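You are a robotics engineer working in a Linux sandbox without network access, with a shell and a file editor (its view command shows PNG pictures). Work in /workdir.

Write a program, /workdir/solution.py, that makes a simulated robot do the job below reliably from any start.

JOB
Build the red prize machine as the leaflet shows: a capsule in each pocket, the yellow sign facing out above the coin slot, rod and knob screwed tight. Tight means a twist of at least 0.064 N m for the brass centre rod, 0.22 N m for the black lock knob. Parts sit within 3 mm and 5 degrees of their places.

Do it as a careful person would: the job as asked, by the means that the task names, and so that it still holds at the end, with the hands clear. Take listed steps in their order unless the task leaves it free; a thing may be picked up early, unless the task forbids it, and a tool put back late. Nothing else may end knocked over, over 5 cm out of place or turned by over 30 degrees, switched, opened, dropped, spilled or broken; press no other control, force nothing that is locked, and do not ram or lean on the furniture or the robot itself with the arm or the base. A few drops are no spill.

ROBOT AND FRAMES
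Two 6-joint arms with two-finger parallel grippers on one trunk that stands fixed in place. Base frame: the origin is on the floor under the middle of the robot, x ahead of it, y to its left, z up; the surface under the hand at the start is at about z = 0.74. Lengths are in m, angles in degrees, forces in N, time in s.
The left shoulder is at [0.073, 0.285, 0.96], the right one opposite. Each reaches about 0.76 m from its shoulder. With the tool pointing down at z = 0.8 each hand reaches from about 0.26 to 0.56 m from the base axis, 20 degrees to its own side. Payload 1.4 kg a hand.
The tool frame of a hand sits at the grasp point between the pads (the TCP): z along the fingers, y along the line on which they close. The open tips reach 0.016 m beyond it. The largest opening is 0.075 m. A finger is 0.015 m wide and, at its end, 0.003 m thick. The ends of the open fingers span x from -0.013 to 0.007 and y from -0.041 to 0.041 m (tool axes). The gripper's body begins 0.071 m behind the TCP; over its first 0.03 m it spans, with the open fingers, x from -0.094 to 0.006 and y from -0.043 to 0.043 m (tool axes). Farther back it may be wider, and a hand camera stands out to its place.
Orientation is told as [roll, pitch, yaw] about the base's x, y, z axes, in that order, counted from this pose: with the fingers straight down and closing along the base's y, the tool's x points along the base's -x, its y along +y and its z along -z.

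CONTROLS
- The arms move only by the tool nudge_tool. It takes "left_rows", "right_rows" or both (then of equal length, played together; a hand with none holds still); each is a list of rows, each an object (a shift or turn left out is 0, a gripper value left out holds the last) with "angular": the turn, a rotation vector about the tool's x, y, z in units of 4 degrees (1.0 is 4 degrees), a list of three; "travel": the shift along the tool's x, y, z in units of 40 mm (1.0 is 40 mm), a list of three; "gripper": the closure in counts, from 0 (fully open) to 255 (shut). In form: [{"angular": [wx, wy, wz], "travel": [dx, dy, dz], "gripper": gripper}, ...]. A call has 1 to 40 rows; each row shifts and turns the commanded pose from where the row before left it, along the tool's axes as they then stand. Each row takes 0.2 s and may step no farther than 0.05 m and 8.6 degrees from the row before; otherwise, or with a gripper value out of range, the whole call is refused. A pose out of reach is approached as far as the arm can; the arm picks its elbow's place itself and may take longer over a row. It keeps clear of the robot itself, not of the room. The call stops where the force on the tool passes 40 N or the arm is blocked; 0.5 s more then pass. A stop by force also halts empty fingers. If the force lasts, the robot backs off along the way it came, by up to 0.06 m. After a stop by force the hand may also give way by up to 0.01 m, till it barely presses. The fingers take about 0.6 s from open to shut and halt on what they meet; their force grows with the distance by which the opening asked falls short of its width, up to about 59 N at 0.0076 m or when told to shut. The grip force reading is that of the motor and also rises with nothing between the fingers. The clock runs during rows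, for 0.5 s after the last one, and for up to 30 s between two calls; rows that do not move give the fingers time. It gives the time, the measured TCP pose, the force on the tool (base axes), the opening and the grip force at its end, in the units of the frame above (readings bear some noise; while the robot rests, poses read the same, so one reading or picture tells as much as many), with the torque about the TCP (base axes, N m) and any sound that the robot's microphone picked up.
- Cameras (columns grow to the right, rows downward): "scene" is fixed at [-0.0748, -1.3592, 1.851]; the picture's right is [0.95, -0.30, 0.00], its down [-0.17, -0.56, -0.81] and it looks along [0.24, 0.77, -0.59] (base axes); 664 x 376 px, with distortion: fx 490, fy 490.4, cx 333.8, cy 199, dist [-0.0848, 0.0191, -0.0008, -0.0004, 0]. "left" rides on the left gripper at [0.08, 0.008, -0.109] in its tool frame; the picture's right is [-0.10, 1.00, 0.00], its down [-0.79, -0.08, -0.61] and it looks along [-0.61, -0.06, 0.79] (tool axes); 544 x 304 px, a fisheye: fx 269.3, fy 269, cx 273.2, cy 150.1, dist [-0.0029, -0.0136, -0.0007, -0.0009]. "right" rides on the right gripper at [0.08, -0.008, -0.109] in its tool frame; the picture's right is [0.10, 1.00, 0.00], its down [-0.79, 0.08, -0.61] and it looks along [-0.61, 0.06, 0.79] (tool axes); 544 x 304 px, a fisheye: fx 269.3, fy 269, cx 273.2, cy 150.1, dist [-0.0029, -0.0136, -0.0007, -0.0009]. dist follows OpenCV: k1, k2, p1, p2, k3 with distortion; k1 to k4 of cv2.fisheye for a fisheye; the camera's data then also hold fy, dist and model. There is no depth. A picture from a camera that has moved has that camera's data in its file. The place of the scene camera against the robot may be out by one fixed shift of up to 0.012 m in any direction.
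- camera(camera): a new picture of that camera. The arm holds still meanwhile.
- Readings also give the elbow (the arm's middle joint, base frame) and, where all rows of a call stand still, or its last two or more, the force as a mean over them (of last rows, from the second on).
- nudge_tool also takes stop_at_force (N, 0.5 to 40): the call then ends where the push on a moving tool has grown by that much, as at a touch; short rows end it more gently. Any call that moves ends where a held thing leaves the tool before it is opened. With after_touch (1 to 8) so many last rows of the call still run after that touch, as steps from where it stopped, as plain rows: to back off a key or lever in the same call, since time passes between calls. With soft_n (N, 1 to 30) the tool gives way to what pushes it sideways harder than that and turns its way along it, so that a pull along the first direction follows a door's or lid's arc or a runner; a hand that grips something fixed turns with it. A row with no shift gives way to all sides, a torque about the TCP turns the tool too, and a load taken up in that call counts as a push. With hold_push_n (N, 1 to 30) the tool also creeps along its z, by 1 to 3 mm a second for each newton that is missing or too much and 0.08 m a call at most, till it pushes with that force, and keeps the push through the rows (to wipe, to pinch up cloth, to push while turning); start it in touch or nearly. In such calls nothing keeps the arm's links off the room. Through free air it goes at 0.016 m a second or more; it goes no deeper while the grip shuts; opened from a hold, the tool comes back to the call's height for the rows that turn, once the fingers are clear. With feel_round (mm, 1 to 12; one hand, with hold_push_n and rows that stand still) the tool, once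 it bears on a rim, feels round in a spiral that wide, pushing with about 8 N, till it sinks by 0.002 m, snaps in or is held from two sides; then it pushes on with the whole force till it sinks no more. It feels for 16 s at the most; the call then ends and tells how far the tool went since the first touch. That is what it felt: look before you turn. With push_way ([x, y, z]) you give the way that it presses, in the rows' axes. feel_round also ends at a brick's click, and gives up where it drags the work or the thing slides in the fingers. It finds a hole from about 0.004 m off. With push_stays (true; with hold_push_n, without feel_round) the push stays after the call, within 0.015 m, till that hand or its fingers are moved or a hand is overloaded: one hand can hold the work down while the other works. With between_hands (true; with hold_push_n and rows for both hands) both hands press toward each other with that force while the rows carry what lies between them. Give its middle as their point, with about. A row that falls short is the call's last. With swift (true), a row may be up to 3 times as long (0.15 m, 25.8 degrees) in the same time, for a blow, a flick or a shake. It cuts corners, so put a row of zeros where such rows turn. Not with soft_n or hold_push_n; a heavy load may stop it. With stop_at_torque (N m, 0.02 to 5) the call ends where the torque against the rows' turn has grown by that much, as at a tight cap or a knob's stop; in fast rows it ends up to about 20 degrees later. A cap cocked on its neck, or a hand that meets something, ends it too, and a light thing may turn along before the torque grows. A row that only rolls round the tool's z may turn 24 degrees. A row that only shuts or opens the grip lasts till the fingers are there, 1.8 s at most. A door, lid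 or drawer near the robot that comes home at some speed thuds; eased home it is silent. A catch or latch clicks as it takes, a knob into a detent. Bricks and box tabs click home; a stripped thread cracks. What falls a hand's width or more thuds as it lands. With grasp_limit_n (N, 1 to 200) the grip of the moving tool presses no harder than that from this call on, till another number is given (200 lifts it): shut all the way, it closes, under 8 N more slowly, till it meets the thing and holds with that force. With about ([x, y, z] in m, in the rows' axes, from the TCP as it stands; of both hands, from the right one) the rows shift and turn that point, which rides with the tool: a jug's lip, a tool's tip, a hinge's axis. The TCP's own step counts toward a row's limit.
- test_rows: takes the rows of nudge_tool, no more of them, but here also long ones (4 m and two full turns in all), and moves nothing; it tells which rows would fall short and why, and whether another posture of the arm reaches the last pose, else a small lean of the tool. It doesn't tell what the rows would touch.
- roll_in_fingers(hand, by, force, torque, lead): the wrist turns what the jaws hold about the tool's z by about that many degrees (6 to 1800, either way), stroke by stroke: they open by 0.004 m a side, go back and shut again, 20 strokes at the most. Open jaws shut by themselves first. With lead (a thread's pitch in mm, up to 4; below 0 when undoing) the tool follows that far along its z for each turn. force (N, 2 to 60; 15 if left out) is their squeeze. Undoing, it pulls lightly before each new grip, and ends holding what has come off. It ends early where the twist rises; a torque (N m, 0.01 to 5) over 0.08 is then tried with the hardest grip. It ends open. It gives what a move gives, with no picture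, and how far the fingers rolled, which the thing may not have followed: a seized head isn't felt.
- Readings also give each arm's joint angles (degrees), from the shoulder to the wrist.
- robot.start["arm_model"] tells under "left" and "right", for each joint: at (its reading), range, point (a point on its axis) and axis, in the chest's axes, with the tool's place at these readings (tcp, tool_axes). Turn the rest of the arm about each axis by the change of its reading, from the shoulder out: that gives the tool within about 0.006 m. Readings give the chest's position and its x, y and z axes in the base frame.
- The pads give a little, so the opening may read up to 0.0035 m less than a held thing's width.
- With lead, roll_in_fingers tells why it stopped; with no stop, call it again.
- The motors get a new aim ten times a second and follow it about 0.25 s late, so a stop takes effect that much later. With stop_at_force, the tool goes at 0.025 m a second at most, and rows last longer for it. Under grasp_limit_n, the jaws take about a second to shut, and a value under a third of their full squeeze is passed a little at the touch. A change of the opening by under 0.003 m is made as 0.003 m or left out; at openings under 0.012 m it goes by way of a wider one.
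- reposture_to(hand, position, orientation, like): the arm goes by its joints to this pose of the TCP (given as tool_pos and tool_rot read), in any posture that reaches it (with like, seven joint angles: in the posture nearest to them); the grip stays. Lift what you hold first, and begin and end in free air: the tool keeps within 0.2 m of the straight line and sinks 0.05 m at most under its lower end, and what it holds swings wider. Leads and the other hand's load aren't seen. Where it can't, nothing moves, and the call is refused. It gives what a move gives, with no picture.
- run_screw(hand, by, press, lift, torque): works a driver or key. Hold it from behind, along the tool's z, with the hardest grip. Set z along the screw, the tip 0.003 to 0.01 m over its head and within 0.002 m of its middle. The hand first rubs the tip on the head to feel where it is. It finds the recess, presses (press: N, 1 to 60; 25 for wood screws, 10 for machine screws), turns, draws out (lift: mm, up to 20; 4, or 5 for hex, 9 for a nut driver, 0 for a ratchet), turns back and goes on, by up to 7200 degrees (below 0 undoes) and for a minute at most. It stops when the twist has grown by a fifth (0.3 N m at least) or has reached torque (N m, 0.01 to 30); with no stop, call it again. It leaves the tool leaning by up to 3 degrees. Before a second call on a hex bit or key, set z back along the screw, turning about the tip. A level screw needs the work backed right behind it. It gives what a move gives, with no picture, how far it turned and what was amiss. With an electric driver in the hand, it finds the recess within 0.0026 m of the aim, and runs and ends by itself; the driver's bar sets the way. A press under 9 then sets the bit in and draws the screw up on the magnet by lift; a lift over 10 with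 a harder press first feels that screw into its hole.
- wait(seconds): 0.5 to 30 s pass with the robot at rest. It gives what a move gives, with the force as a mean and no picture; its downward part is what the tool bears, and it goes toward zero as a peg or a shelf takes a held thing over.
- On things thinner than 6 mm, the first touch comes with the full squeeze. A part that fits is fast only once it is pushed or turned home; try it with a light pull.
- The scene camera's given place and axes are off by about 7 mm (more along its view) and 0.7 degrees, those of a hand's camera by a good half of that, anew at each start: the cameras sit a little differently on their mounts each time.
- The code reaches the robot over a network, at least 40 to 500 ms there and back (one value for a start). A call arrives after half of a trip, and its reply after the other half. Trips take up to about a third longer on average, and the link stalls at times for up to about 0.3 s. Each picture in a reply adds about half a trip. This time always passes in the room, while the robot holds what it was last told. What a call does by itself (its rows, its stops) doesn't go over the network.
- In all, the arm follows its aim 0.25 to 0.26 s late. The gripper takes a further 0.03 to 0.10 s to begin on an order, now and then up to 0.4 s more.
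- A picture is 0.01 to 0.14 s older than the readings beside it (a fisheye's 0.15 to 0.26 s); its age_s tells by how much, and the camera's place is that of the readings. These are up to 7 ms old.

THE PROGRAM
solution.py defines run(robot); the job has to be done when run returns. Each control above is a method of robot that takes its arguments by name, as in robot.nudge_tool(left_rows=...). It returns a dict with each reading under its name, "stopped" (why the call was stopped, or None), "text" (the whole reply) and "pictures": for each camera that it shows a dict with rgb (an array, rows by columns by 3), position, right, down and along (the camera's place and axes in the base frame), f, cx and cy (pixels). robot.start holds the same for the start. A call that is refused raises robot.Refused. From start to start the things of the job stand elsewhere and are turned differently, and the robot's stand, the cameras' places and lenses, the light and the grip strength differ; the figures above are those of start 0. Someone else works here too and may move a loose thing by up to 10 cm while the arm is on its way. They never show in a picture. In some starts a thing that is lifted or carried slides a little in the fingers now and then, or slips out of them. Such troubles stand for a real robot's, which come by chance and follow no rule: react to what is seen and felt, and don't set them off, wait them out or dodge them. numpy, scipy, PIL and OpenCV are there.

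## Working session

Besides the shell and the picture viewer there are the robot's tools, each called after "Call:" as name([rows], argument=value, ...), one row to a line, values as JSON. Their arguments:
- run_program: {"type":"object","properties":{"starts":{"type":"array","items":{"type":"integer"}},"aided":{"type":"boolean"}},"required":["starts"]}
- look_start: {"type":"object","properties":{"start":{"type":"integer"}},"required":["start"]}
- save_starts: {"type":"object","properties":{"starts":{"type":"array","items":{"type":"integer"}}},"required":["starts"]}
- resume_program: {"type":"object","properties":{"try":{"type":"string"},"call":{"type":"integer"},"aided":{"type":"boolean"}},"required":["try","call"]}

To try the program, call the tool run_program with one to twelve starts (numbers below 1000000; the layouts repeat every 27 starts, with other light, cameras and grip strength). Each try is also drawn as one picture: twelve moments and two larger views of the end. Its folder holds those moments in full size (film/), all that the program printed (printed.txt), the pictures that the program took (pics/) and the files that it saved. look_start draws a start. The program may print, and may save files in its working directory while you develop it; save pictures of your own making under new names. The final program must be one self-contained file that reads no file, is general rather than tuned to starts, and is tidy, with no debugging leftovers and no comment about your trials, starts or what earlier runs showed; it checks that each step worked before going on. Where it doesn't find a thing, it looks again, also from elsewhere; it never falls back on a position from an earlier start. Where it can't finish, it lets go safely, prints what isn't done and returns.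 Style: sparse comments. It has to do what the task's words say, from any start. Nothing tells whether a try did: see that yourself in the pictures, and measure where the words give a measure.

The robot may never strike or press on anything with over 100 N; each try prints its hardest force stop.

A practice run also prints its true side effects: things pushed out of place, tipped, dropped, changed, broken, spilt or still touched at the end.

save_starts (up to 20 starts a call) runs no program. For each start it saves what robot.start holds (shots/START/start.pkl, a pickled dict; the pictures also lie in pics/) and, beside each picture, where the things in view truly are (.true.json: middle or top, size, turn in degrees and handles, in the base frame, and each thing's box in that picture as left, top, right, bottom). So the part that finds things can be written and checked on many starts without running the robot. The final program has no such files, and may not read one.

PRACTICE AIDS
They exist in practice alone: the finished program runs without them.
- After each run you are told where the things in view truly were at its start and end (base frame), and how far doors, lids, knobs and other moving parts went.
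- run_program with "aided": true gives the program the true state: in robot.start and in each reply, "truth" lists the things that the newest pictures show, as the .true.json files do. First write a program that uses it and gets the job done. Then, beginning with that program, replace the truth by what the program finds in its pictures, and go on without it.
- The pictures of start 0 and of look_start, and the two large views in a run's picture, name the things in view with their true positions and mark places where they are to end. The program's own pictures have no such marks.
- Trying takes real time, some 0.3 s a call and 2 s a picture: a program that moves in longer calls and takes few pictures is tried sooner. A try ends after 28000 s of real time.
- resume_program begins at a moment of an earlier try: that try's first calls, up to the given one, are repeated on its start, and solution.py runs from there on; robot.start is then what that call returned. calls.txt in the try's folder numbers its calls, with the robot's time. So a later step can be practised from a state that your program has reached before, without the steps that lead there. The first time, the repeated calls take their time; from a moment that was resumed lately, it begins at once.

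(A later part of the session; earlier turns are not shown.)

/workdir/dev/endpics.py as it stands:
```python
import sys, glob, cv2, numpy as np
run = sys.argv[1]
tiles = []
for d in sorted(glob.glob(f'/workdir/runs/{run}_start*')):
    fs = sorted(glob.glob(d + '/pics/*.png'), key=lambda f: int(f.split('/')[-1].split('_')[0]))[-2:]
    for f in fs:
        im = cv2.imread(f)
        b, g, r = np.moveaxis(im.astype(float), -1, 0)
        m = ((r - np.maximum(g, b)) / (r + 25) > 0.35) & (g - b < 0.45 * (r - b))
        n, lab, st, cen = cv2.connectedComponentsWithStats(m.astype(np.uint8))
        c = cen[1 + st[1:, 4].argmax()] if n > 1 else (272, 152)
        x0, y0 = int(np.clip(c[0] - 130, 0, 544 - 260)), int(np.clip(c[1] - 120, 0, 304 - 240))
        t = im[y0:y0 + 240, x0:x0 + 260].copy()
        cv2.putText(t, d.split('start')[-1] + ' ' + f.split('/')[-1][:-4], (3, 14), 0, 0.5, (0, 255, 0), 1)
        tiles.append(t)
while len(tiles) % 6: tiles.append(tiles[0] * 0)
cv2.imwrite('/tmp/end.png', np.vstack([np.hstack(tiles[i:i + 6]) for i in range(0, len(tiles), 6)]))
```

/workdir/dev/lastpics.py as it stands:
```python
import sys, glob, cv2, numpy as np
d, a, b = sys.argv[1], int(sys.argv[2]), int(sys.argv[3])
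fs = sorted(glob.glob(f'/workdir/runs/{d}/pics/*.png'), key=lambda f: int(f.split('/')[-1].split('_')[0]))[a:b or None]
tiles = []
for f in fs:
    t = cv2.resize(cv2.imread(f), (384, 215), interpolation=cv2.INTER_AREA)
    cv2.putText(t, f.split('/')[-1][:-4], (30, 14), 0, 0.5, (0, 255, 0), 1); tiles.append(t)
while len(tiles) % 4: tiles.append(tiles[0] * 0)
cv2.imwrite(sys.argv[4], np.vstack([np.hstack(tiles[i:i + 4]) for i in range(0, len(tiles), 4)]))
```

```bash
cd /workdir && cat src/h_work.py
```

```text
# ---------------------------------------------------------------- handling

def grips(heights, tilts, turns, sideways=(0,), by_tips=False):
    """Tool poses in a part's frame, with their costs; heights maps the fingertips' heights to costs."""
    poses, costs = [], []
    for (z, z_cost), tilt, turn, x in itertools.product(heights.items(), tilts, turns, sideways):
        tool = pitched(-tilt * DEG) @ DOWN
        tip = apply(tool, (0.007 * np.sign(tilt), 0, 0.016))
        poses.append(yawed(turn * DEG) @ shift(x - by_tips * max(tip[0], 0), 0, z - tip[2]) @ tool)
        costs.append(z_cost + (abs(tilt - 8) / 30) ** 2 + abs(x) * 30)
    return np.array(poses), np.array(costs)


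class Kind:
    """How one kind of part is taken, carried and put in.

    width and gape are the fingers' openings on it and round it; draw lifts it out of its rack;
    entry is its height over its seat at the first touch, short the height at which it is let go,
    caught the height under which it finds the rest of its way by itself; span is the half length
    that has to line up; loose and seated tell how it may lie off; spare is the room that keeps
    the fingers from pinching its neighbour too."""

    def __init__(self, holds, width, gape, force, draw, entry, loose, seated=None, short=0.0, caught=0.003, span=0.0, spare=0.0):
        self.holds, self.costs = holds
        self.width, self.gape, self.force, self.spare = width, gape, force, spare
        self.draw, self.entry, self.short, self.caught, self.span = draw, entry, short, caught, span
        self.loose, self.seated = spread(*loose), spread(*seated or (1, 1, 0, 0, 0, 0))

    def held_at(self, opening):
        return -min(0.004, 0.6 * self.width) < opening - self.width < 0.0016


Source = namedtuple("Source", "holder seat grasp hold draw")
PITCH, THREAD = 0.00125, {ROD: 0.0075, KNOB: 0.008}
FLAT = (POST, PANE, SIGN)
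PECKS = 0.001 * np.array([(0, 0), (0, 0), (0, 0), (0, 1), (0, -1), (1, 0), (-1, 0), (1, 1), (-1, -1), (1, -1), (-1, 1), (0, 0)])
ROUND, SQUARE, TILTS = range(0, 360, 15), range(0, 360, 90), range(-10, 71, 10)
KINDS = {
    WHEEL: Kind(grips({0.017: 0}, TILTS, ROUND), 0.0228, 0.045, 40, 0.03, 0.01, (4, 4, 0, 0, 0, 4), (0.5, 0.5, 0, 0, 0, 2),
                span=0.015),
    CAPSULE: Kind(grips({0.013: 0, 0.017: 4}, TILTS, ROUND), 0.026, 0.04, 14, 0.03, 0.014, (3, 3, 0, 0, 0, 0), short=0.005, caught=0.007),
    ROD: Kind(grips({0.065: 0, 0.085: 0.4}, TILTS, ROUND), 0.011, 0.028, 60, 0.045, 0.027, (3, 3, 0, 1, 1, 0), (0.4, 0.4, 0, 0.1, 0.1, 0),
              caught=0.008, spare=0.006),
    POST: Kind(grips({0.062: 0, 0.085: 0.4}, TILTS, SQUARE), 0.0132, 0.028, 50, 0.045, 0.024, (3, 3, 0, 1, 1, 2),
               (0.6, 0.6, 0, 0.2, 0.2, 1.5), caught=0.013, span=0.01, spare=0.0045),
    PANE: Kind(grips({0.07: 0, 0.08: 0.3}, range(-40, 71, 10), (0, 180), (0, -0.015)), 0.002, 0.018, 60, 0.035, 0.1,
               (3, 3, 0, 2, 0.3, 1.5), caught=0.009, span=0.053),
    LID: Kind(grips({0.0125: 0}, TILTS, ROUND), 0.0347, 0.055, 60, 0.03, 0.041, (4, 4, 0, 0, 0, 3), span=0.05),
    KNOB: Kind(grips({0.003: 0}, TILTS, ROUND), 0.029, 0.05, 35, 0.03, 0.005, (4, 4, 0, 0, 0, 0)),
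}
KINDS[SIGN] = KINDS[PANE]
KINDS[BASE] = Kind(grips({DECK + 0.0015: 0}, TILTS, SQUARE, by_tips=True), 0.022, 0.042, 60, 0, 0, (4, 4, 0, 0, 0, 3))
KINDS[PANE_RACK] = Kind(grips({0.075: 0, 0.085: 1.5}, range(-40, 71, 10), (0, 180), (0.02, 0, -0.02, -0.04)), 0.002, 0.028, 60,
                        0, 0, (4, 4, 0, 0, 0, 3))
WALLS = [yawed(angle) @ shift(0, -CORNER, DECK) for angle in QUARTERS]


class Worker(Finder):
    """Takes parts and puts them in their seats."""

    def __init__(self, robot):
        super().__init__(robot)
        self.tried, self.barred = [], {arm: [] for arm in self.arms}

    def play(self, arm, path, opening=None, **options):
        through = super().play(arm, path, opening, **options)
        if arm.held and not KINDS[arm.held.shape].held_at(arm.opening):
            part, arm.held = arm.held, None
            below = yawed(heading(part.pose), (*part.pos[:2], TABLE))
            part.holder, part.seat = arm.source[:2]
            if np.linalg.norm(part.pos[:2] - below[:2, 3]) > 0.01:
                part.holder, part.seat = None, below
            self.withdraw(arm, part, KINDS[part.shape].gape)
            raise Trouble(f"the {part.name} slipped out of the fingers")
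        return through

    def confirm(self, view, part, doubt=1.0):
        """Fits a part that is not in the fingers. False if it is not there, None if too little of its place is in view."""
        before = {body: body.seat for body in self.room.bodies}
        seen = True
        if part.holder not in (None, self.base):
            fit = self.place([view], part.holder, 0.7 * doubt)
            self.note('holder', fit, part.holder)
            if fit.samples < 70:
                fit.undo()
            else:
                seen, doubt = fit.shows(part.holder, 0.36 if part.holder.shape is TRAY else 0.54), 0.5
        loose = spread(3, 3, 0, 0, 0, 3) if part.fallen else own_axes(part, KINDS[part.shape].loose)
        fit = self.refine([view], {part: doubt * loose})
        self.note('confirm', fit, part)
        if seen and fit.shows(part, 0.33 if part.shape is CAPSULE else 0.5):
            return True
        for body, seat in before.items():
            body.seat = seat
        return None if seen and fit.samples < 30 else False

    def peer(self, arm, part, attempt=0):
        """Takes a close look at a part. True if it is where it should be."""
        thing, top = part.holder or part, part.skin[part.shape.skin[:, 2] > part.shape.height - 0.01]
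        self.park(self.room.other(arm))
        view = self.look(arm, top, (0.16, 0.34 + 0.04 * attempt), (45, 80),
                         lambda q, cameras: -6 * np.linalg.norm(cameras[:, :3, 3] - part.middle, axis=1),
                         [part], 0.9 - 0.1 * attempt, [thing.skin] * (thing.shape is PANE_RACK), 5000)
        return view and self.confirm(view, part)

    def locate(self, arm, part):
        """Makes sure of a part's place, and searches for it if it is not where it was."""
        thing = part.holder or part
        for attempt in range(4):
            if self.peer(arm, part, attempt):
                return
            if thing is self.base:
                self.follow_base()
            elif attempt and (part.shape is CAPSULE or part.fallen):
                break
            elif thing.shape in PATTERNS and (attempt or thing is part and not part.fallen):
                self.search([thing], [], [thing.pos[:2]] * 2)
        raise Trouble(f"the {part.name} is not to be seen")

    @staticmethod
    def racked(part):
        return part.holder is not None and part.holder.shape is PANE_RACK

    def neighbours(self, part):
        """The panes beside this one in the rack, which a finger may tip out of its way."""
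        return [pane for pane in self.riders(part.holder) if pane is not part and self.racked(pane)]

    def tipped(self, part):
        """The pose in which a part is gripped: a pane is tipped in its slot toward the robot."""
        if not self.racked(part):
            return part.pose
        upright = yawed(heading(part.pose), part.pos)
        return upright @ frame(about(0, 4 * DEG * upright[:2, 1] @ unit((part.pos - self.right.foot)[:2])))

    def astride(self, part, holds):
        """The tool's poses with the open fingers round the part."""
        tools = self.tipped(part) @ holds
        tools[..., 3] = (part.pose @ holds)[..., 3]
        return tools

    def handroom(self, arm, q, part):
        """The room round the hand at the part, with nothing else between the fingers."""
        kind = KINDS[part.shape]
        return np.min([self.room.clearance(arm, q, opening, [part], loaded=False, alone=True, yielding=self.neighbours(part))
                       for opening in (kind.gape, kind.width / 2)], axis=0)

    def staleness(self, thing, arm, q):
        """A cost for postures like those in which the thing has been tried for."""
        return sum(2 * np.exp(-(self.room.effort(q, old) / 0.08) ** 2) for *key, old in self.tried if key == [thing, arm])

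    @staticmethod
    def holds(part):
        """The holds on the part as it stands or lies, and their costs."""
        if not part.fallen:
            return KINDS[part.shape].holds, KINDS[part.shape].costs
        tilt, turns = (180, SQUARE) if lean(part.pose) > 140 * DEG else (90, (0, 180))
        radius, along = part.shape.skin[:, 0].max(), np.array([0, -0.27, 0.27]) * part.shape.height
        holds, costs = grips({0.0025: 0, radius - 0.004: 0.5, radius - 0.002: 3}, range(-40, 61, 10), turns, along)
        return inverse(part.shape.resting(tilt)) @ holds, costs

    def choose(self, part, seats):
        """The arm, hold and seat that suit best, or None."""
        kind, turn = KINDS[part.shape], 1.8 * (part.shape in THREAD and not part.fallen)
        holds, costs = self.holds(part)
        stages = ((-turn, kind.short), (-turn / 2, kind.entry / 2), (0, kind.entry + 0.012), (0, 0.7 * self.rise(part)))
        options = []
        for arm in self.arms:
            tools = self.astride(part, holds)
            taking = np.array([arm.solve(shift(z=z) @ tools) for z in (0, self.draw(part), self.rise(part))])
            usable, room = arm.margin(taking).min(0), np.zeros(len(holds))
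            if usable.max() > 3:
                room[usable > 3] = self.handroom(arm, taking[0, usable > 3], part)
            usable *= room > 0.0015
            extra = self.staleness(part, arm, taking[0]) + 6 * (room < kind.spare) * (not part.fallen)
            for seat in seats:
                putting = np.array([arm.solve(shift(z=z) @ self.base.pose @ seat @ yawed(a) @ holds) for a, z in stages])
                margin = np.minimum(usable, arm.margin(putting).min(0))
                if part.fallen:
                    margin *= (seat @ holds)[:, 2, 0] < 0.7
                    for q in self.barred[arm]:
                        margin *= self.room.effort(np.vstack([taking, putting]), q).min(0) > 0.12
                cost = costs + extra + 8 / np.maximum(margin, 1) + 0.3 * self.room.effort(taking[0], putting[0])
                options += [(cost[i], arm, i, seat, np.vstack([taking[:, i], putting[:, i]])) for i in np.flatnonzero(margin > 3)]
        best = None
        for cost, arm, i, seat, q in sorted(options, key=lambda option: option[0])[:150 if part.fallen else 1000]:
            if best and cost > best[0]:
                break
            room = self.handroom(arm, q, part)
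            cost += 0.004 / max(np.delete(room, [0, 3]).min(), 1e-4)
            if room.min() > 0.0015 and (best is None or cost < best[0]):
                best = cost, arm, holds[i], seat
        return best and best[1:]

    @staticmethod
    def rise(part):
        """How far above its hold the hand comes in."""
        return part.shape.height - KINDS[part.shape].holds[:, 2, 3].min() + 0.025

    def draw(self, part):
        """How far the part is lifted to come free."""
        kind = KINDS[part.shape]
        return kind.entry + 0.01 if part.holder is self.base else kind.draw

    def go(self, arm, pose, opening=None):
        goal = arm.solve(pose)
        if arm.margin(goal) < 0:
            raise Trouble(f"the {arm.name} arm does not reach")
        if self.room.clearance(arm, goal)[0] < min(0.02, self.room.clearance(arm, goal, alone=True)[0]):
            self.park(self.room.other(arm))
        for room in (0.02, 0.02, 0.012, 0.008):
            if self.travel(arm, goal, opening, room):
                return
            self.park(self.room.other(arm))
        self.barred[arm].append(goal)
        raise Trouble(f"no way for the {arm.name} arm")

    def headroom(self, arm, pose, most):
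        """How far, up to most, the arm's reach lets the tool rise from pose."""
        heights = np.linspace(0, most, 16)
        within = arm.margin(arm.solve(np.array([shift(z=z) @ pose for z in heights[1:]]))) > 0.5
        return heights[np.cumprod(within).sum()]

    def grip(self, arm, part, hold, gape):
        """Comes down on a part and shuts the fingers on it."""
        kind = KINDS[part.shape]
        above = shift(z=self.rise(part)) @ self.astride(part, hold)
        self.go(arm, above, gape)
        self.settle(arm, above, within=0.0015)
        if self.confirm(self.view(arm), part, 0.4) is False:
            raise Trouble(f"the {part.name} is not under the hand")
        low = shift(z=0.002) @ self.astride(part, hold)
        self.slide(arm, shift(z=self.headroom(arm, low, self.rise(part))) @ low, low, 0.008)
        if not np.allclose(part.pose, self.tipped(part)):
            part.pose = self.tipped(part)
            self.slide(arm, low, part.pose @ hold, 0.003)
        self.settle(arm, part.pose @ hold, within=0.0012)
        if np.linalg.norm((arm.tool() - part.pose @ hold)[:3, 3]) < 0.005:
            self.fingers(arm, 0, kind.force)
        if not kind.held_at(arm.opening):
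            self.withdraw(arm, part, gape)
            raise Trouble(f"the fingers missed the {part.name}")

    def unclasp(self, arm, gape):
        self.play(arm, [arm.joints] * 2)
        self.fingers(arm, gape)
        if arm.adrift and arm.margin(arm.joints) > 1:
            self.settle(arm, arm.tool(), within=0.002)

    def withdraw(self, arm, part, gape):
        self.unclasp(arm, gape)
        rise = self.headroom(arm, arm.tool(), self.rise(part))
        if rise:
            self.slide(arm, arm.tool(), shift(z=rise) @ arm.tool(), 0.008)

    def take(self, part, seats):
        """Grips the part with a hold that suits one of the seats. Returns the arm and that seat."""
        choice = self.choose(part, seats)
        self.locate(choice[0] if choice else self.nearer(part), part)
        choice = self.choose(part, seats)
        if not choice:
            raise Trouble(f"no hold on the {part.name} brings it to its place")
        arm, hold, seat = choice
        self.note('fetch %s %s tilt %.0f' % (part.name, arm.name, lean(hold @ DOWN) / DEG))
        self.tried.append((part, arm, arm.solve(self.astride(part, hold))))
        self.grip(arm, part, hold, KINDS[part.shape].gape)
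        arm.grasp = inverse(arm.tool()) @ part.pose
        arm.grasp[1, 3] -= (arm.grasp @ np.r_[hold[:3, 3], 1])[1]
        arm.held, arm.source = part, Source(part.holder, part.seat, arm.grasp.copy(), hold, self.draw(part))
        part.holder, part.seat = None, part.pose
        return arm, seat

    def lift(self, arm):
        """Draws the gripped part out of its place."""
        part, source = arm.held, arm.source
        start = (source.holder.pose @ source.seat if source.holder else source.seat) @ source.hold
        self.slide(arm, start, shift(z=max(source.draw, self.headroom(arm, start, source.draw + 0.02))) @ start, 0.006)
        if arm.tool()[2, 3] - start[2, 3] < 0.5 * source.draw:
            self.slide(arm, arm.tool(), start, 0.004)
            self.release(arm, source.holder, source.seat)
            raise Trouble(f"the {part.name} does not come free")

    def watch(self, arm, seat, used):
        """The other hand looks at the held part over its seat, along the line on which the fingers close,
        from a place not yet used."""
        watcher, across, skin = self.room.other(arm), arm.tool()[:3, 1], arm.held.shape.skin
        foot = apply(self.base.pose @ seat, skin[skin[:, 2] < 0.001] + UP * (KINDS[arm.held.shape].entry + 0.007))

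        def crosswise(q, cameras):
            rays, stale = cameras[:, :3, 3] - foot.mean(0), crowding(cameras, used, 0.07)
            return 3 * np.minimum(np.abs(unit(rays) @ across), 0.75) - 6 * np.linalg.norm(rays, axis=1) - stale

        if watcher.opening < 0.07:
            self.fingers(watcher, 0.075)
        for share in (0.7, 0.4):
            view = self.look(watcher, foot, (0.16, 0.36), (18, 60), crosswise, share=share, also=[arm.held.skin, self.deck()], count=8000)
            if view:
                return used.append(view)

    @staticmethod
    def square_up(arm):
        """The pads centre the held part, and lay a flat one along themselves."""
        across = unit(arm.grasp[1, :3] * [1, 1, 0])
        across = across.round() if arm.held.shape in FLAT else across
        arm.grasp = frame(rotation(np.cross(arm.grasp[:3, :3] @ across, [0, 1, 0]))) @ arm.grasp
        arm.grasp[1, 3] = 0
        arm.held.pose = arm.tool() @ arm.grasp

    @staticmethod
    def leeway(arm, doubt):
        """One-sigma twists by which the held part may lie off: in the fingers, and with the hand."""
        part, tool = arm.held, arm.tool()
        axes = np.array([np.cross(tool[:3, 1], part.pose[:3, 2]), tool[:3, 1], part.pose[:3, 2]]).T
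        sigmas = spread(1.5 * doubt, 0.5, 1.5 * doubt, 0.35, 2 * doubt, 0.35 if part.shape in FLAT else 1.2 * doubt)
        shifts, turns = (axes @ half for half in np.split(sigmas, 2))
        return np.vstack([shifts - skew(part.middle - tool[:3, 3]) @ turns, turns])

    def find_slip(self, arm, views, most):
        """Finds how far, up to most, the held part has slid down in the fingers."""
        part, scored = arm.held, []
        self.note('SNAP', (arm, views))
        self.square_up(arm)
        overlap = part.shape.height + 0.016 - inverse(arm.grasp)[2, 3]
        for slip in np.arange(0, max(0.001, min(most, 0.45 * overlap)), 0.005):
            part.pose = shift(z=-slip) @ arm.tool() @ arm.grasp
            fit = self.refine(views, {part: self.leeway(arm, 1.3)}, [self.base])
            scored.append((fit.score(part) - 4 * (slip > 0), inverse(arm.tool()) @ part.pose))
            fit.undo()
        self.note('slip ' + ' '.join('%.0f(%.0f)' % (s, 1e3 * (arm.tool() @ (arm.grasp - g))[2, 3]) for s, g in scored))
        arm.grasp = max(scored, key=lambda entry: entry[0])[1]

    def measure(self, arm, views, doubt, anchors):
        """Finds how the held part, and the seated parts that are to take it, lie against the machine."""
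        part = arm.held
        self.square_up(arm)
        free = {body: own_axes(body, doubt * KINDS[body.shape].seated) for body in anchors}
        fit = self.refine(views, {**free, part: self.leeway(arm, doubt)}, [self.base])
        arm.grasp = inverse(arm.tool()) @ part.pose
        return fit

    def aimed(self, arm, seat, height):
        """The tool's pose with the held part that high over its seat."""
        return self.base.pose @ shift(z=height) @ seat @ inverse(arm.grasp)

    def offset(self, part, seat):
        """The twist from the seat to the part."""
        return twist_between(self.base.pose @ seat, part.pose)

    def trued(self, seat, anchors):
        """The seat, moved to where the parts that form it stand."""
        if not anchors:
            return seat
        if anchors[0].shape is WHEEL:
            wheel = anchors[0].seat
            return yawed(wrap(heading(wheel), math.pi / 2), (*wheel[:2, 3], 0)) @ seat
        tops = np.array([apply(body.seat, (0, 0, body.shape.height))[:2] for body in anchors])
        turn = 0.0
        if len(anchors) > 1:
            found, meant = (p - p.mean(0) for p in (tops @ [1, 1j], np.sign(tops) @ [1, 1j]))
            turn = np.angle(found @ meant.conj())
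        return yawed(heading(seat) + turn, (*tops.mean(0), seat[2, 3]))

    def hover(self, arm, seat, anchors, aside):
        """Brings the held part just over its seat, watched by both cameras.

        Returns the true seat, or None if the base is no longer there."""
        part = arm.held
        kind = KINDS[part.shape]
        for turn in range(4):
            views = [self.view(arm), self.view(self.room.other(arm))]
            if not self.track(views):
                self.note('lost base')
                return None
            over = self.offset(part, seat)[2] - kind.entry
            if not turn:
                self.find_slip(arm, views, over + 0.004)
            fit = self.measure(arm, views, 0.4 if turn else 1.0, anchors)
            if max(fit.support(part, view)[0] for view in views) < (0.45 if part.shape is CAPSULE else 0.6):
                fit.undo()
                arm.grasp = inverse(arm.tool()) @ part.pose
                fit = self.measure(arm, views, 2.5, anchors)
            true = self.trued(seat, anchors) @ aside
            off = self.offset(part, true)
            self.note("hover", fit, part, off)
            if turn and (turn == 3 or np.linalg.norm(off * [1, 1, 0, 0.02, 0.02, kind.span]) < 0.0007):
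                return true
            if off[2] > kind.entry + 0.012:
                self.slide(arm, arm.tool(), self.aimed(arm, true, kind.entry + 0.007), 0.006)
            self.settle(arm, self.aimed(arm, true, kind.entry + 0.004), part.pos)

    def lower(self, arm, seat, end):
        """Lets the held part down till it is that high over its seat or comes to bear. Returns its height."""
        kind = KINDS[arm.held.shape]
        aim = height = self.offset(arm.held, seat)[2]
        while height > end + 0.001 and height - aim < 0.009:
            step = 0.009 if height > kind.entry - 0.008 else 0.016
            start, aim = aim, max(min(aim, height) - step, min(end - 0.003, aim - 0.004))
            self.slide(arm, self.aimed(arm, seat, start), self.aimed(arm, seat, aim), step / 6, shake=0.8)
            height = self.offset(arm.held, seat)[2]
            self.note("low %.1f" % (aim * 1e3), None, None, self.offset(arm.held, seat))
        return height

    def back_off(self, arm, seat, height):
        self.play(arm, [arm.joints] * 2)
        self.slide(arm, arm.tool(), self.aimed(arm, seat, height), 0.005)

    def insert(self, arm, seat, anchors=()):
        """Puts the held part in. Where it lands on a rim, lifts it, looks again and tries next to it."""
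        part, used, true = arm.held, [], None
        kind = KINDS[part.shape]
        for attempt, (x, y) in enumerate(PECKS):
            height = kind.entry + 0.008 + 0.8 * self.headroom(arm, self.aimed(arm, seat, kind.entry + 0.008), 0.025)
            if true is None:
                self.go(arm, self.aimed(arm, seat, height))
            if true is None or attempt % 2 == 0:
                self.watch(arm, seat, used)
            true = self.hover(arm, seat, anchors, shift(x, y))
            if true is None:
                self.follow_base()
                continue
            down = self.lower(arm, true, kind.short) < kind.caught
            off = twist_between(self.base.pose @ true, part.pose, part.middle)
            if down and np.linalg.norm(off * [1, 1, 0, 0, 0, kind.span]) < 0.004:
                return true @ shift(-x, -y)
            self.back_off(arm, true, height)
        raise Trouble(f"the {part.name} does not go in")

    def release(self, arm, holder=None, seat=None):
        part, arm.held = arm.held, None
        part.holder, part.seat = holder, part.pose if seat is None else seat
        self.withdraw(arm, part, KINDS[part.shape].gape)

    def sweep(self, arm, grip, start, end, rise=(0, 0), **options):
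        """Swings the tool round the machine's axis. Returns the angle reached, and whether that is the end."""
        count = 2 + int(abs(end - start) / (8 * DEG))
        poses = [self.base.pose @ yawed(a, UP * z) @ grip for a, z in np.linspace((start, rise[0]), (end, rise[1]), count)]
        through = self.play(arm, arm.solve(np.array(poses)), **options)
        return end + wrap(heading(arm.tool() @ inverse(poses[-1]))), through

    def stroke(self, arm, part, grip):
        """The widest free span of angles round the machine's axis."""
        angles = np.arange(-36, 37) * 5 * DEG
        q = arm.solve(np.array([self.base.pose @ yawed(a) @ grip for a in angles]))
        free = arm.margin(q) > 5
        free[free] = self.handroom(arm, q[free], part) > 0.002
        low = high = 36
        while low > 0 and free[low - 1] and low > 4:
            low -= 1
        while high < 72 and free[high + 1] and high - low < 34:
            high += 1
        return angles[high], angles[low]

    def screw(self, arm, seat, torque):
        """Turns the held part clockwise, stroke by stroke, till it is down and resists with that torque."""
        part = arm.held
        kind, turns = KINDS[part.shape], THREAD[part.shape] / PITCH
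        slip = (inverse(arm.grasp) - arm.source.hold)[2, 3]
        grip = inverse(self.base.pose) @ shift(z=-self.offset(part, seat)[2] - slip) @ arm.tool()
        high, low = self.stroke(arm, part, grip)
        angle = self.sweep(arm, grip, 0, low, (-0.005, -0.005), stop_at_torque=torque)[0] if slip < 0.003 else 0.0
        turned, stops, sunk = -angle / (2 * math.pi), 0, 0.0
        arm.held, part.holder, part.seat = None, self.base, shift(z=-THREAD[part.shape]) @ seat
        while stops < (2 if turned > turns - 1 else 5) and turned < 2 * turns + 1 and high - low > 0.5:
            sunk = -PITCH * min(turned, turns)
            self.unclasp(arm, kind.gape)
            self.sweep(arm, grip, angle, high, (sunk, sunk))
            self.settle(arm, self.base.pose @ yawed(high, UP * sunk) @ grip, within=0.0015)
            self.fingers(arm, 0, kind.force)
            angle = high
            if not kind.held_at(arm.opening):
                break
            angle, through = self.sweep(arm, grip, high, low, (sunk, sunk - 0.001), stop_at_torque=torque)
            turned += (high - angle) / (2 * math.pi)
            stops = 0 if through else stops + kind.held_at(arm.opening)
            self.note("stroke", None, None, np.array([turned * .36, arm.opening, 0, angle, 0, 0]))
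        self.unclasp(arm, kind.gape)
        self.sweep(arm, grip, angle, 0.0, (sunk, sunk))
        self.withdraw(arm, part, kind.gape)
        if stops < 2:
            raise Trouble(f"the {part.name} does not come tight")
        print(f"The {part.name} resists {torque} N m after {turned:.1f} turns.")
```

```bash
cd /workdir/runs/044_start246 && cat printed.txt; ls pics/*.png | sed 's/pics\///' | sort -n | nl -v0 | awk '{printf "%s:%s ", $1,$2}' | sed 's/.png//g' | cut -c1100-2000
```

```text
The rod resists 0.1 N m after 6.0 turns.
The knob resists 0.3 N m after 6.1 turns.
The prize machine is built.
ht 89:285_right 90:289_right 91:301_left 92:302_right 93:303_left 94:307_right 95:308_left 96:311_right 97:312_left 98:414_right 99:415_left 100:417_right 101:420_right 102:429_left 103:430_right 104:431_left 105:437_right 106:438_left 107:443_right 108:444_left 109:452_right 110:453_left 111:456_right 112:459_right 113:466_left 114:467_right 115:468_left 116:474_right 117:475_left 118:480_right 119:481_left 120:489_right 121:490_left 122:493_right 123:497_right 124:505_left 125:506_right 126:507_left 127:512_right 128:513_left 129:515_right 130:516_left 131:523_right 132:524_left 133:528_right 134:531_right 135:538_left 136:539_right 137:540_left 138:544_right 139:545_left 140:547_right 141:548_left 142:556_right 143:557_left 144:561_right 145:564_right 146:584_right 147:586_right 148:589_right 149:598_left 150:599_right 151:600_left 152:604_right 153:605_left 154:607_right 155:608_left 
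```

```bash
cd /workdir && python3 dev/lastpics.py 044_start246 135 143 /tmp/x.png; cat src/g_find.py; ls dev | tr '\n' ' '
```

```text
# ---------------------------------------------------------------- finding things

LOOKOUTS = [(0.4, 0.05), (0.4, 0.33), (0.62, 0.3), (0.62, -0.05), (0.62, -0.3), (0.4, -0.33)]


def own_axes(body, twists):
    """Twists given in a body's axes about its origin, as twists in base axes about its middle."""
    shifts, turns = body.pose[:3, :3] @ twists[:3], body.pose[:3, :3] @ twists[3:]
    return np.vstack([shifts - skew(body.middle - body.pos) @ turns, turns])


class Finder(Rig):
    """Finds the kit on the table, and finds a thing again when it has been moved."""

    def refine(self, views, free, fixed=()):
        """Fits the free bodies, and the cameras within their play."""
        cameras = {view: view.arm.play(view.joints, view.eye) for view in views}
        return Fit(views, list(free) + list(fixed), {**cameras, **free}, self.room.bodies)

    def riders(self, holder):
        return [body for body in self.room.bodies if body.holder is holder]

    def clearest(self, views, body, count=4):
        """The views that show the body best."""
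        top = apply(body.pose, body.shape.skin[body.shape.skin[:, 2] > 0.3 * body.shape.height])
        others = [other for other in self.room.bodies if other is not body and other.holder is not body]
        merit = np.array([view.sees(top, others).mean() ** 2 * (view.eye - body.middle)[2]
                          / np.linalg.norm(view.eye - body.middle) ** 3 for view in views])
        return [views[i] for i in np.argsort(-merit)[:count] if merit[i] > 0.15 * merit.max()]

    def place(self, views, thing, doubt):
        """Fits a thing that stands on the table. Panes lean in their slots, so they are fitted one by one."""
        panes, fits = self.riders(thing) if thing.shape is PANE_RACK else [], []
        for share in (0.4, 0.7, 1.0):
            fits.append(self.refine(views, {thing: share * doubt * spread(6, 6, 0, 0, 0, 5)}, [] if panes else self.riders(thing)))
            fits[-1].undo()
        fit = max(fits, key=lambda fit: fit.score(thing))
        fit.adopt()
        for pane in panes if fit.shows(thing, count=50) else ():
            before, pane.seat = pane.seat, pane.slot
            if not self.refine(views, {pane: own_axes(pane, spread(0.7, 0.7, 0, 4, 0, 0.3))}).shows(pane):
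                pane.seat = before
            fit.adopt()
        return fit

    def spot(self, thing, views):
        """Searches the views for a thing that stands on the table. False if it is not seen."""
        before, others = thing.pose, [b for b in self.room.standing() if b is not thing and b.holder is None]
        poses, found = [pose for score, pose in PATTERNS[thing.shape].search(views) if score > 0.25], []
        if self.room.bounds and thing.shape in SLOTS:
            poses = [before] + [pose @ yawed(math.pi * (pose[:3, 0] @ before[:3, 0] < 0)) for pose in poses]
        for thing.pose in poses:
            if all(other.distance(thing.middle) > 0.012 for other in others):
                some = self.clearest(views, thing)
                self.place(some, thing, 1.0)
                fit = self.place(some, thing, 0.4)
                self.note('spot', fit, thing)
                if fit.shows(thing, 0.62, 30):
                    return True
                if fit.shows(thing, 0.43 if thing.shape is TRAY else 0.55, 30):
                    found.append((fit.support(thing)[0], thing.pose))
        thing.pose = max(found, key=lambda entry: entry[0])[1] if found else before
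        return bool(found)

    def search(self, things, views, places):
        """Finds the things in these views, and in more of them taken round the given places."""
        floor, self.room.floor = self.room.floor, TABLE + 0.145
        try:
            for scatter in (0.0, 0.05, 0.1):
                for place in places:
                    views = views + self.glance(*self.room.rng.normal(place, scatter))
                things = [thing for thing in things if not (views and self.spot(thing, views))]
                if not things:
                    return views
                places = LOOKOUTS if scatter else places
        finally:
            self.room.floor = floor
        raise Trouble(f"the {things[0].name} is not to be seen")

    @staticmethod
    def attitudes(shape, pose):
        """The ways in which a part may lie where its pattern shows."""
        if shape in STICKS:
            return [pose, pose @ frame(about(0, math.pi), UP * shape.height)]
        ways = [(0, 0), (180, 0)] + [(90, angle) for angle in ANY_WAY]
        return [yawed(angle, (*apply(pose, shape.middle)[:2], TABLE + 0.001)) @ shape.resting(tilt) for tilt, angle in ways]

    def make_out(self, part, views, reach):
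        """Fits a stray part where its pattern shows within reach of it. Keeps the best fit and returns its merit, or 0."""
        def vacant(pose):
            return all(other.distance(apply(pose, shape.middle)) > 0.002 for other in self.room.standing([part]))

        shape, found, stick = part.shape, [], part.shape in STICKS
        loose = spread(4, 4, 4, 3, 3, 3.5) if stick else spread(4, 4, 1.5, 0, 0, 11)
        hits = sorted((hit for pattern in STRAYS[shape] for hit in pattern.search(views, 12)), key=lambda hit: -hit[0])
        poses = [pose for score, pose in hits
                 if score > 0.25 and np.linalg.norm((apply(pose, shape.middle) - part.middle)[:2]) < reach and vacant(pose)]
        for part.pose in itertools.chain(*(self.attitudes(shape, pose) for pose in poses[:10 if stick else 4])):
            some = self.clearest(views, part)
            fits = [self.refine(some, {part: doubt * loose}) for doubt in (1, 0.4)]
            if fits[1].shows(part, 0.4 if shape is CAPSULE else 0.55, 30) and vacant(part.pose):
                (share, count), gap = fits[1].support(part), part.skin[:, 2].min() - TABLE
                found.append((share * count / (count + 40), shift(z=-gap * (gap < 0.006 * stick)) @ part.pose))
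            fits[0].undo()
        merit, part.pose = max(found, key=lambda entry: entry[0], default=(0, part.pose))
        self.note('STRAY', (views, poses, found), part)
        return merit

    def pictures(self, part, points, distance):
        """Pictures of the points from up to three sides."""
        def liking(q, cameras):
            return -4 * np.linalg.norm(cameras[:, :3, 3] - points.mean(0), axis=1) - crowding(cameras, views, 0.1)

        arm, views = self.nearer(part), []
        self.park(self.room.other(arm))
        for share in (0.8, 0.6, 0.4):
            view = self.look(arm, points, distance, (48, 88), liking, [part], share, [points], 5000)
            views += [view] if view else []
        return views

    def find_stray(self, part):
        """Searches for a small part that has left its place and may have fallen over. False if none is seen."""
        before, views = (part.holder, part.seat), []
        for scatter in (0, 0.06, 0.12):
            views += self.pictures(part, circle(0.11, TABLE, 0.03, *self.room.rng.normal(part.pos[:2], scatter))[:, :3], (0.32, 0.46))
            part.holder, part.seat = None, part.pose
            close = self.pictures(part, part.skin, (0.16, 0.34)) if views and self.make_out(part, views, 0.2 + 2 * scatter) else []
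            if len(close) > 1 and self.make_out(part, close, 0.06) > (0.36 if part.shape is CAPSULE else 0.61):
                return True
            part.holder, part.seat = before
            views += close
        return False

    def nearer(self, part):
        return self.left if part.pos[1] > 0 else self.right

    def calibrate(self, count):
        """Looks at the base from many postures of each arm, and over again if it has not stayed put. Returns the views."""
        for limit in (30, 60, 150, np.inf):
            sightings = {}
            if all(self.sight_base(arm, more, sightings) for arm, more in ((self.right, count), (self.left, count), (self.right, 1))):
                self.note('misfits %s' % np.round(self.learn(sightings.values(), keep=False)).astype(int))
                if max(self.learn(sightings.values(), keep=False)) < limit:
                    break
            self.learn([], keep=False)
            self.follow_base() if self.calibrated else self.find_base()
        else:
            raise Trouble("the hands get no good look at the base")
        self.learn(sightings.values())
        self.calibrated = True
        for view in sightings:
            view.pose = view.arm.tool(view.joints) @ view.arm.lens()
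        return list(sightings)

    def survey(self):
        """Finds the base, calibrates both arms on it, and finds all else."""
        self.find_base()
        views = self.calibrate(8)
        things = [Body(shape, shift(z=-9)) for shape in PATTERNS]
        self.room.bodies += things + [Body(shape, seat, thing) for thing in things for shape, seat in SLOTS.get(thing.shape, ())]
        views = self.search(things, views, LOOKOUTS)
        self.room.stake_out()
        self.find_front(views)

    def every(self, *shapes):
        return [body for body in self.room.bodies if body.shape in shapes]

    def find_front(self, views):
        """Turns the model of the base so that its coin plate is on the one side that is not red."""
        plate = np.array(list(itertools.product(np.linspace(-0.027, 0.027, 7), [-0.0745], np.linspace(0.01, 0.08, 9))))
        others = [body for body in self.room.bodies if body is not self.base]
        views = [view for view in views if self.frame_base(view, False)]
        for attempt in range(9):
            evidence = np.zeros(4)
            for (i, angle), view in itertools.product(enumerate(QUARTERS), views):
                pose = self.base.pose @ yawed(angle)
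                points = apply(pose, plate)
                seen = view.sees(points, others) & (unit(points - view.eye) @ pose[:3, 1] > 0.2)
                evidence[i] += ((1 - 2 * redness(view.colours(view.project(points)[None])[0])) * seen).mean()
            order = np.argsort(-evidence)
            self.note('front %s' % evidence)
            if evidence[order[0]] - evidence[order[1]] > 0.5 and evidence[order[0]] > -0.2:
                self.base.pose = self.base.pose @ yawed(QUARTERS[order[0]])
                return
            side = self.base.pose @ yawed(QUARTERS[order[attempt % 2]])
            for arm in sorted(self.arms, key=lambda arm: arm.side * side[1, 1]):
                self.park(self.room.other(arm))
                view = self.look(arm, apply(side, plate[::8]), (0.18, 0.4), (20, 70), share=0.6)
                if view:
                    views.append(view)
                    if not self.track([view]):
                        views.clear()
                        self.follow_base()
                    break
        raise Trouble("the base's coin slot is not to be seen")

    def follow_base(self):
        """Finds the base again after it has been moved."""
        before = self.base.pose
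        spots = table_grid(0.008).reshape(-1, 3)
        spots = spots[np.linalg.norm(spots - self.base.pos, axis=1) < 0.14]
        for _ in range(4):
            views = self.glance(*before[:2, 3])
            found = [yawed(heading(before) + wrap(heading(pose) - heading(before), math.pi / 2), pose[:3, 3])
                     for view in views for pose in red_boxes(view, 0.07, DECK, spots)]
            for self.base.pose in [before] + found if views else ():
                for doubt in (1.0, 0.3):
                    fit = self.refine(views, {self.base: doubt * spread(7, 7, 0, 0, 0, 5)})
                self.note('base', fit, self.base)
                if fit.support(self.base)[0] > 0.7 and fit.support(self.base)[1] > 80:
                    return self.loosen_base(0.006)
            self.base.pose = before
        raise Trouble("the base is not to be seen")

    def note(self, *what):
        pass
brief.py build.py cal.pkl cal0.pkl cal14.pkl cal7.pkl chk.py core.py core028.py core031.py core032.py core034.py core035.py devlib.py dims.py drift.py e1.py e2.py e3.py e4.py ed.py endpics.py exlib.py f1.py f2.py f3.py f4.py fails.py feas.py final.py final_036.py final_039.py final_043.py g1.py g2.py g3.py g4.py g5.py hv.py insp.py k.txt k1.py k2.py k3.py k4.py k5.py k6.py k7.py kin0.py kn.py lastpics.py lay.py lm.py m1.py m2.py m3.py m4.py m5.py m6.py me1.py me2.py me3.py me4.py meas.py mkset.py mont.py ol.py replay.py rk.py seg.py set028.pkl slips.py smoke.py src_027 src_028 src_030 src_031 src_032 src_034 src_035 src_036 src_039 src_041 src_043 st1.py st2.py st3.py st4.py stat.py sumlog.py sv.py t1.py t2.py t3.py tugs.py vis0.py w1.py x1.py x10.py x11.py x12.py x13.py x14.py x15.py x16.py x17.py x18.py x19.py x2.py x3.py x4.py x5.py x6.py x7.py x8.py x9.py y1.py y2.py y3.py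 
```

View /tmp/x.png

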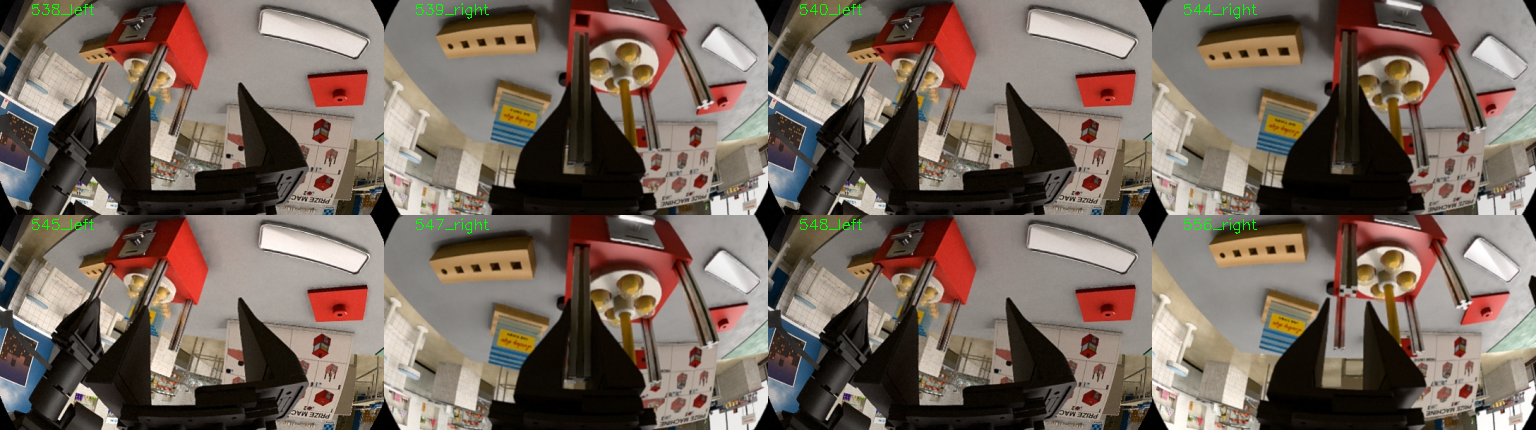

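Call:
run_program(starts=[253,254,255])

```text
start 253: the program ran to its end; ended at 2403 s after 1071 calls; force stops 0; side effects: none; picture: runs/045_start253/film.png
truly, at the start (base frame, m): prize machine base middle [0.607, 0.015, 0.791], turned -171.0 degrees; pocket wheel middle [0.343, 0.174, 0.758], turned -81.0 degrees; yellow capsule middle [0.446, 0.194, 0.76], turned -89.0 degrees; yellow capsule middle [0.447, 0.147, 0.76], turned -89.0 degrees; yellow capsule middle [0.447, 0.1, 0.76], turned -89.0 degrees; yellow capsule middle [0.448, 0.053, 0.76], turned -89.0 degrees; corner post middle [0.396, -0.17, 0.807], turned -100.0 degrees; corner post middle [0.39, -0.205, 0.807], turned -100.0 degrees; corner post middle [0.384, -0.241, 0.807], turned -100.0 degrees; corner post middle [0.378, -0.276, 0.807], turned -100.0 degrees; sign pane middle [0.608, -0.161, 0.795], turned -107.0 degrees; plain pane middle [0.643, -0.172, 0.795], turned -107.0 degrees; plain pane middle [0.677, -0.183, 0.795], turned -107.0 degrees; plain pane middle [0.711, -0.193, 0.795], turned -107.0 degrees; prize machine lid middle [0.6, 0.307, 0.754], turned 176.0 degrees; brass centre rod middle [0.372, -0.312, 0.811], turned -100.0 degrees
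truly, at the end (base frame, m): prize machine base middle [0.364, -0.055, 0.791], turned -90.0 degrees; pocket wheel middle [0.375, -0.056, 0.85], turned 180.0 degrees; yellow capsule middle [0.346, -0.056, 0.848], turned -145.0 degrees; yellow capsule middle [0.375, -0.085, 0.848], turned -57.0 degrees; yellow capsule middle [0.405, -0.056, 0.848], turned -149.0 degrees; yellow capsule middle [0.375, -0.027, 0.848], turned 149.0 degrees; corner post middle [0.318, -0.112, 0.87], turned -90.0 degrees; corner post middle [0.319, 0.002, 0.87], turned -90.0 degrees; corner post middle [0.432, -0.113, 0.87], turned 180.0 degrees; corner post middle [0.432, 0.002, 0.87], turned -90.0 degrees; sign pane middle [0.319, -0.055, 0.882], turned -90.0 degrees; plain pane middle [0.376, -0.112, 0.882], turned -180.0 degrees; plain pane middle [0.375, 0.002, 0.882], turned 180.0 degrees; plain pane middle [0.432, -0.055, 0.882], turned -90.0 degrees; prize machine lid middle [0.375, -0.056, 0.94], turned 90.0 degrees; brass centre rod middle [0.375, -0.055, 0.901], turned 63.0 degrees
The rod resists 0.1 N m after 6.0 turns.
The knob resists 0.3 N m after 6.1 turns.
The prize machine is built.

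start 254: the program ran to its end; ended at 2729 s after 1065 calls; force stops 0; side effects: none; picture: runs/045_start254/film.png
truly, at the start (base frame, m): prize machine base middle [0.633, -0.095, 0.791], turned 179.0 degrees; pocket wheel middle [0.431, -0.067, 0.758], turned -107.0 degrees; yellow capsule middle [0.452, 0.246, 0.76], turned -92.0 degrees; yellow capsule middle [0.45, 0.199, 0.76], turned -92.0 degrees; yellow capsule middle [0.448, 0.152, 0.76], turned -92.0 degrees; yellow capsule middle [0.447, 0.105, 0.76], turned -92.0 degrees; corner post middle [0.344, -0.202, 0.807], turned -64.0 degrees; corner post middle [0.36, -0.234, 0.807], turned -64.0 degrees; corner post middle [0.376, -0.267, 0.807], turned -64.0 degrees; corner post middle [0.392, -0.299, 0.807], turned -64.0 degrees; sign pane middle [0.596, -0.287, 0.795], turned -94.0 degrees; plain pane middle [0.632, -0.289, 0.795], turned -94.0 degrees; plain pane middle [0.667, -0.292, 0.795], turned -94.0 degrees; plain pane middle [0.703, -0.294, 0.795], turned -94.0 degrees; prize machine lid middle [0.602, 0.11, 0.754], turned 151.0 degrees; brass centre rod middle [0.407, -0.331, 0.811], turned -64.0 degrees
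truly, at the end (base frame, m): prize machine base middle [0.409, -0.064, 0.791], turned 169.0 degrees; pocket wheel middle [0.407, -0.075, 0.85], turned 169.0 degrees; yellow capsule middle [0.402, -0.105, 0.848], turned 138.0 degrees; yellow capsule middle [0.437, -0.081, 0.848], turned 169.0 degrees; yellow capsule middle [0.413, -0.045, 0.848], turned -100.0 degrees; yellow capsule middle [0.379, -0.069, 0.848], turned -131.0 degrees; corner post middle [0.34, -0.12, 0.87], turned -10.0 degrees; corner post middle [0.362, -0.008, 0.87], turned 79.0 degrees; corner post middle [0.453, -0.142, 0.87], turned -11.0 degrees; corner post middle [0.474, -0.029, 0.87], turned -11.0 degrees; sign pane middle [0.418, -0.018, 0.882], turned 169.0 degrees; plain pane middle [0.463, -0.085, 0.882], turned -101.0 degrees; plain pane middle [0.351, -0.064, 0.882], turned -101.0 degrees; plain pane middle [0.396, -0.131, 0.882], turned 169.0 degrees; prize machine lid middle [0.407, -0.075, 0.94], turned 79.0 degrees; brass centre rod middle [0.407, -0.075, 0.901], turned 85.0 degrees
The rod resists 0.1 N m after 6.0 turns.
The knob resists 0.3 N m after 6.1 turns.
The prize machine is built.

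start 255: the program ran to its end; ended at 3124 s after 1157 calls; force stops 0; side effects: none; picture: runs/045_start255/film.png
truly, at the start (base frame, m): prize machine base middle [0.703, -0.1, 0.791], turned 89.0 degrees; pocket wheel middle [0.49, -0.103, 0.758], turned -31.0 degrees; yellow capsule middle [0.508, 0.185, 0.76], turned -78.0 degrees; yellow capsule middle [0.518, 0.139, 0.76], turned -78.0 degrees; yellow capsule middle [0.528, 0.093, 0.76], turned -78.0 degrees; yellow capsule middle [0.538, 0.047, 0.76], turned -78.0 degrees; corner post middle [0.486, -0.227, 0.807], turned -99.0 degrees; corner post middle [0.481, -0.263, 0.807], turned -99.0 degrees; corner post middle [0.475, -0.298, 0.807], turned -99.0 degrees; corner post middle [0.47, -0.334, 0.807], turned -99.0 degrees; sign pane middle [0.664, -0.292, 0.795], turned -85.0 degrees; plain pane middle [0.7, -0.289, 0.795], turned -85.0 degrees; plain pane middle [0.736, -0.286, 0.795], turned -85.0 degrees; plain pane middle [0.772, -0.284, 0.795], turned -85.0 degrees; prize machine lid middle [0.7, 0.235, 0.754], turned -31.0 degrees; brass centre rod middle [0.464, -0.369, 0.811], turned -99.0 degrees
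truly, at the end (base frame, m): prize machine base middle [0.509, -0.114, 0.791], turned 79.0 degrees; pocket wheel middle [0.499, -0.112, 0.85], turned -11.0 degrees; yellow capsule middle [0.494, -0.14, 0.848], turned -69.0 degrees; yellow capsule middle [0.47, -0.107, 0.848], turned -132.0 degrees; yellow capsule middle [0.504, -0.083, 0.848], turned -40.0 degrees; yellow capsule middle [0.528, -0.117, 0.848], turned -131.0 degrees; corner post middle [0.432, -0.157, 0.87], turned -101.0 degrees; corner post middle [0.453, -0.045, 0.87], turned -101.0 degrees; corner post middle [0.544, -0.178, 0.87], turned -11.0 degrees; corner post middle [0.565, -0.066, 0.87], turned 169.0 degrees; sign pane middle [0.554, -0.122, 0.882], turned 79.0 degrees; plain pane middle [0.509, -0.056, 0.882], turned -10.0 degrees; plain pane middle [0.443, -0.101, 0.882], turned 79.0 degrees; plain pane middle [0.488, -0.168, 0.882], turned -11.0 degrees; prize machine lid middle [0.498, -0.112, 0.94], turned -100.0 degrees; brass centre rod middle [0.498, -0.112, 0.901], turned 54.0 degrees
The rod resists 0.1 N m after 6.0 turns.
The knob resists 0.3 N m after 6.2 turns.
The prize machine is built.
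```

```bash
cd /workdir && python3 dev/endpics.py 045; cmp solution.py dev/final_043.py && echo same; grep -nE "open\(|pickle|truth|imwrite|\.note\(|np\.load|np\.save" solution.py; grep -n "print(" solution.py; grep -nE "^(import|from) " solution.py
```

```text
same
2034:        print(f"The {part.name} resists {torque} N m after {turned:.1f} turns.")
2491:        print("The prize machine is built.")
2493:        print(f"Stopped: {trouble}. Not done: {', '.join(step.__name__ for step in steps)}.")
6:import itertools
7:import math
8:import os
9:from collections import namedtuple
10:from contextlib import suppress
14:import cv2
15:import numpy as np
16:from scipy.sparse import coo_matrix
17:from scipy.sparse.csgraph import dijkstra
18:from scipy.spatial.transform import Rotation
```

View /tmp/end.png

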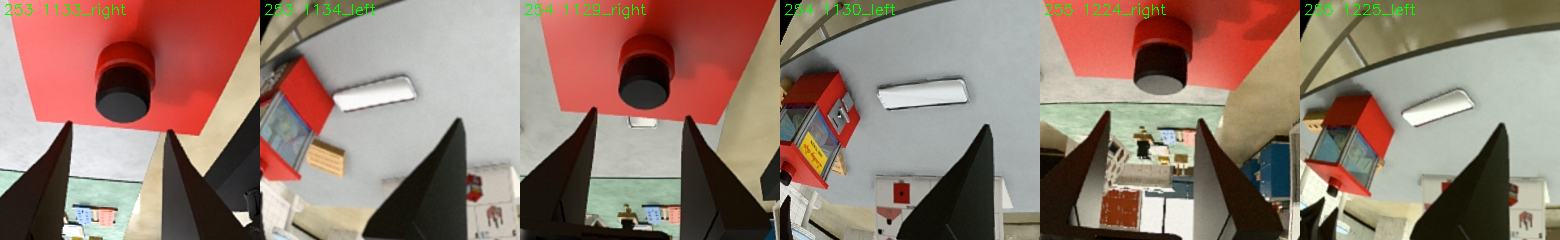

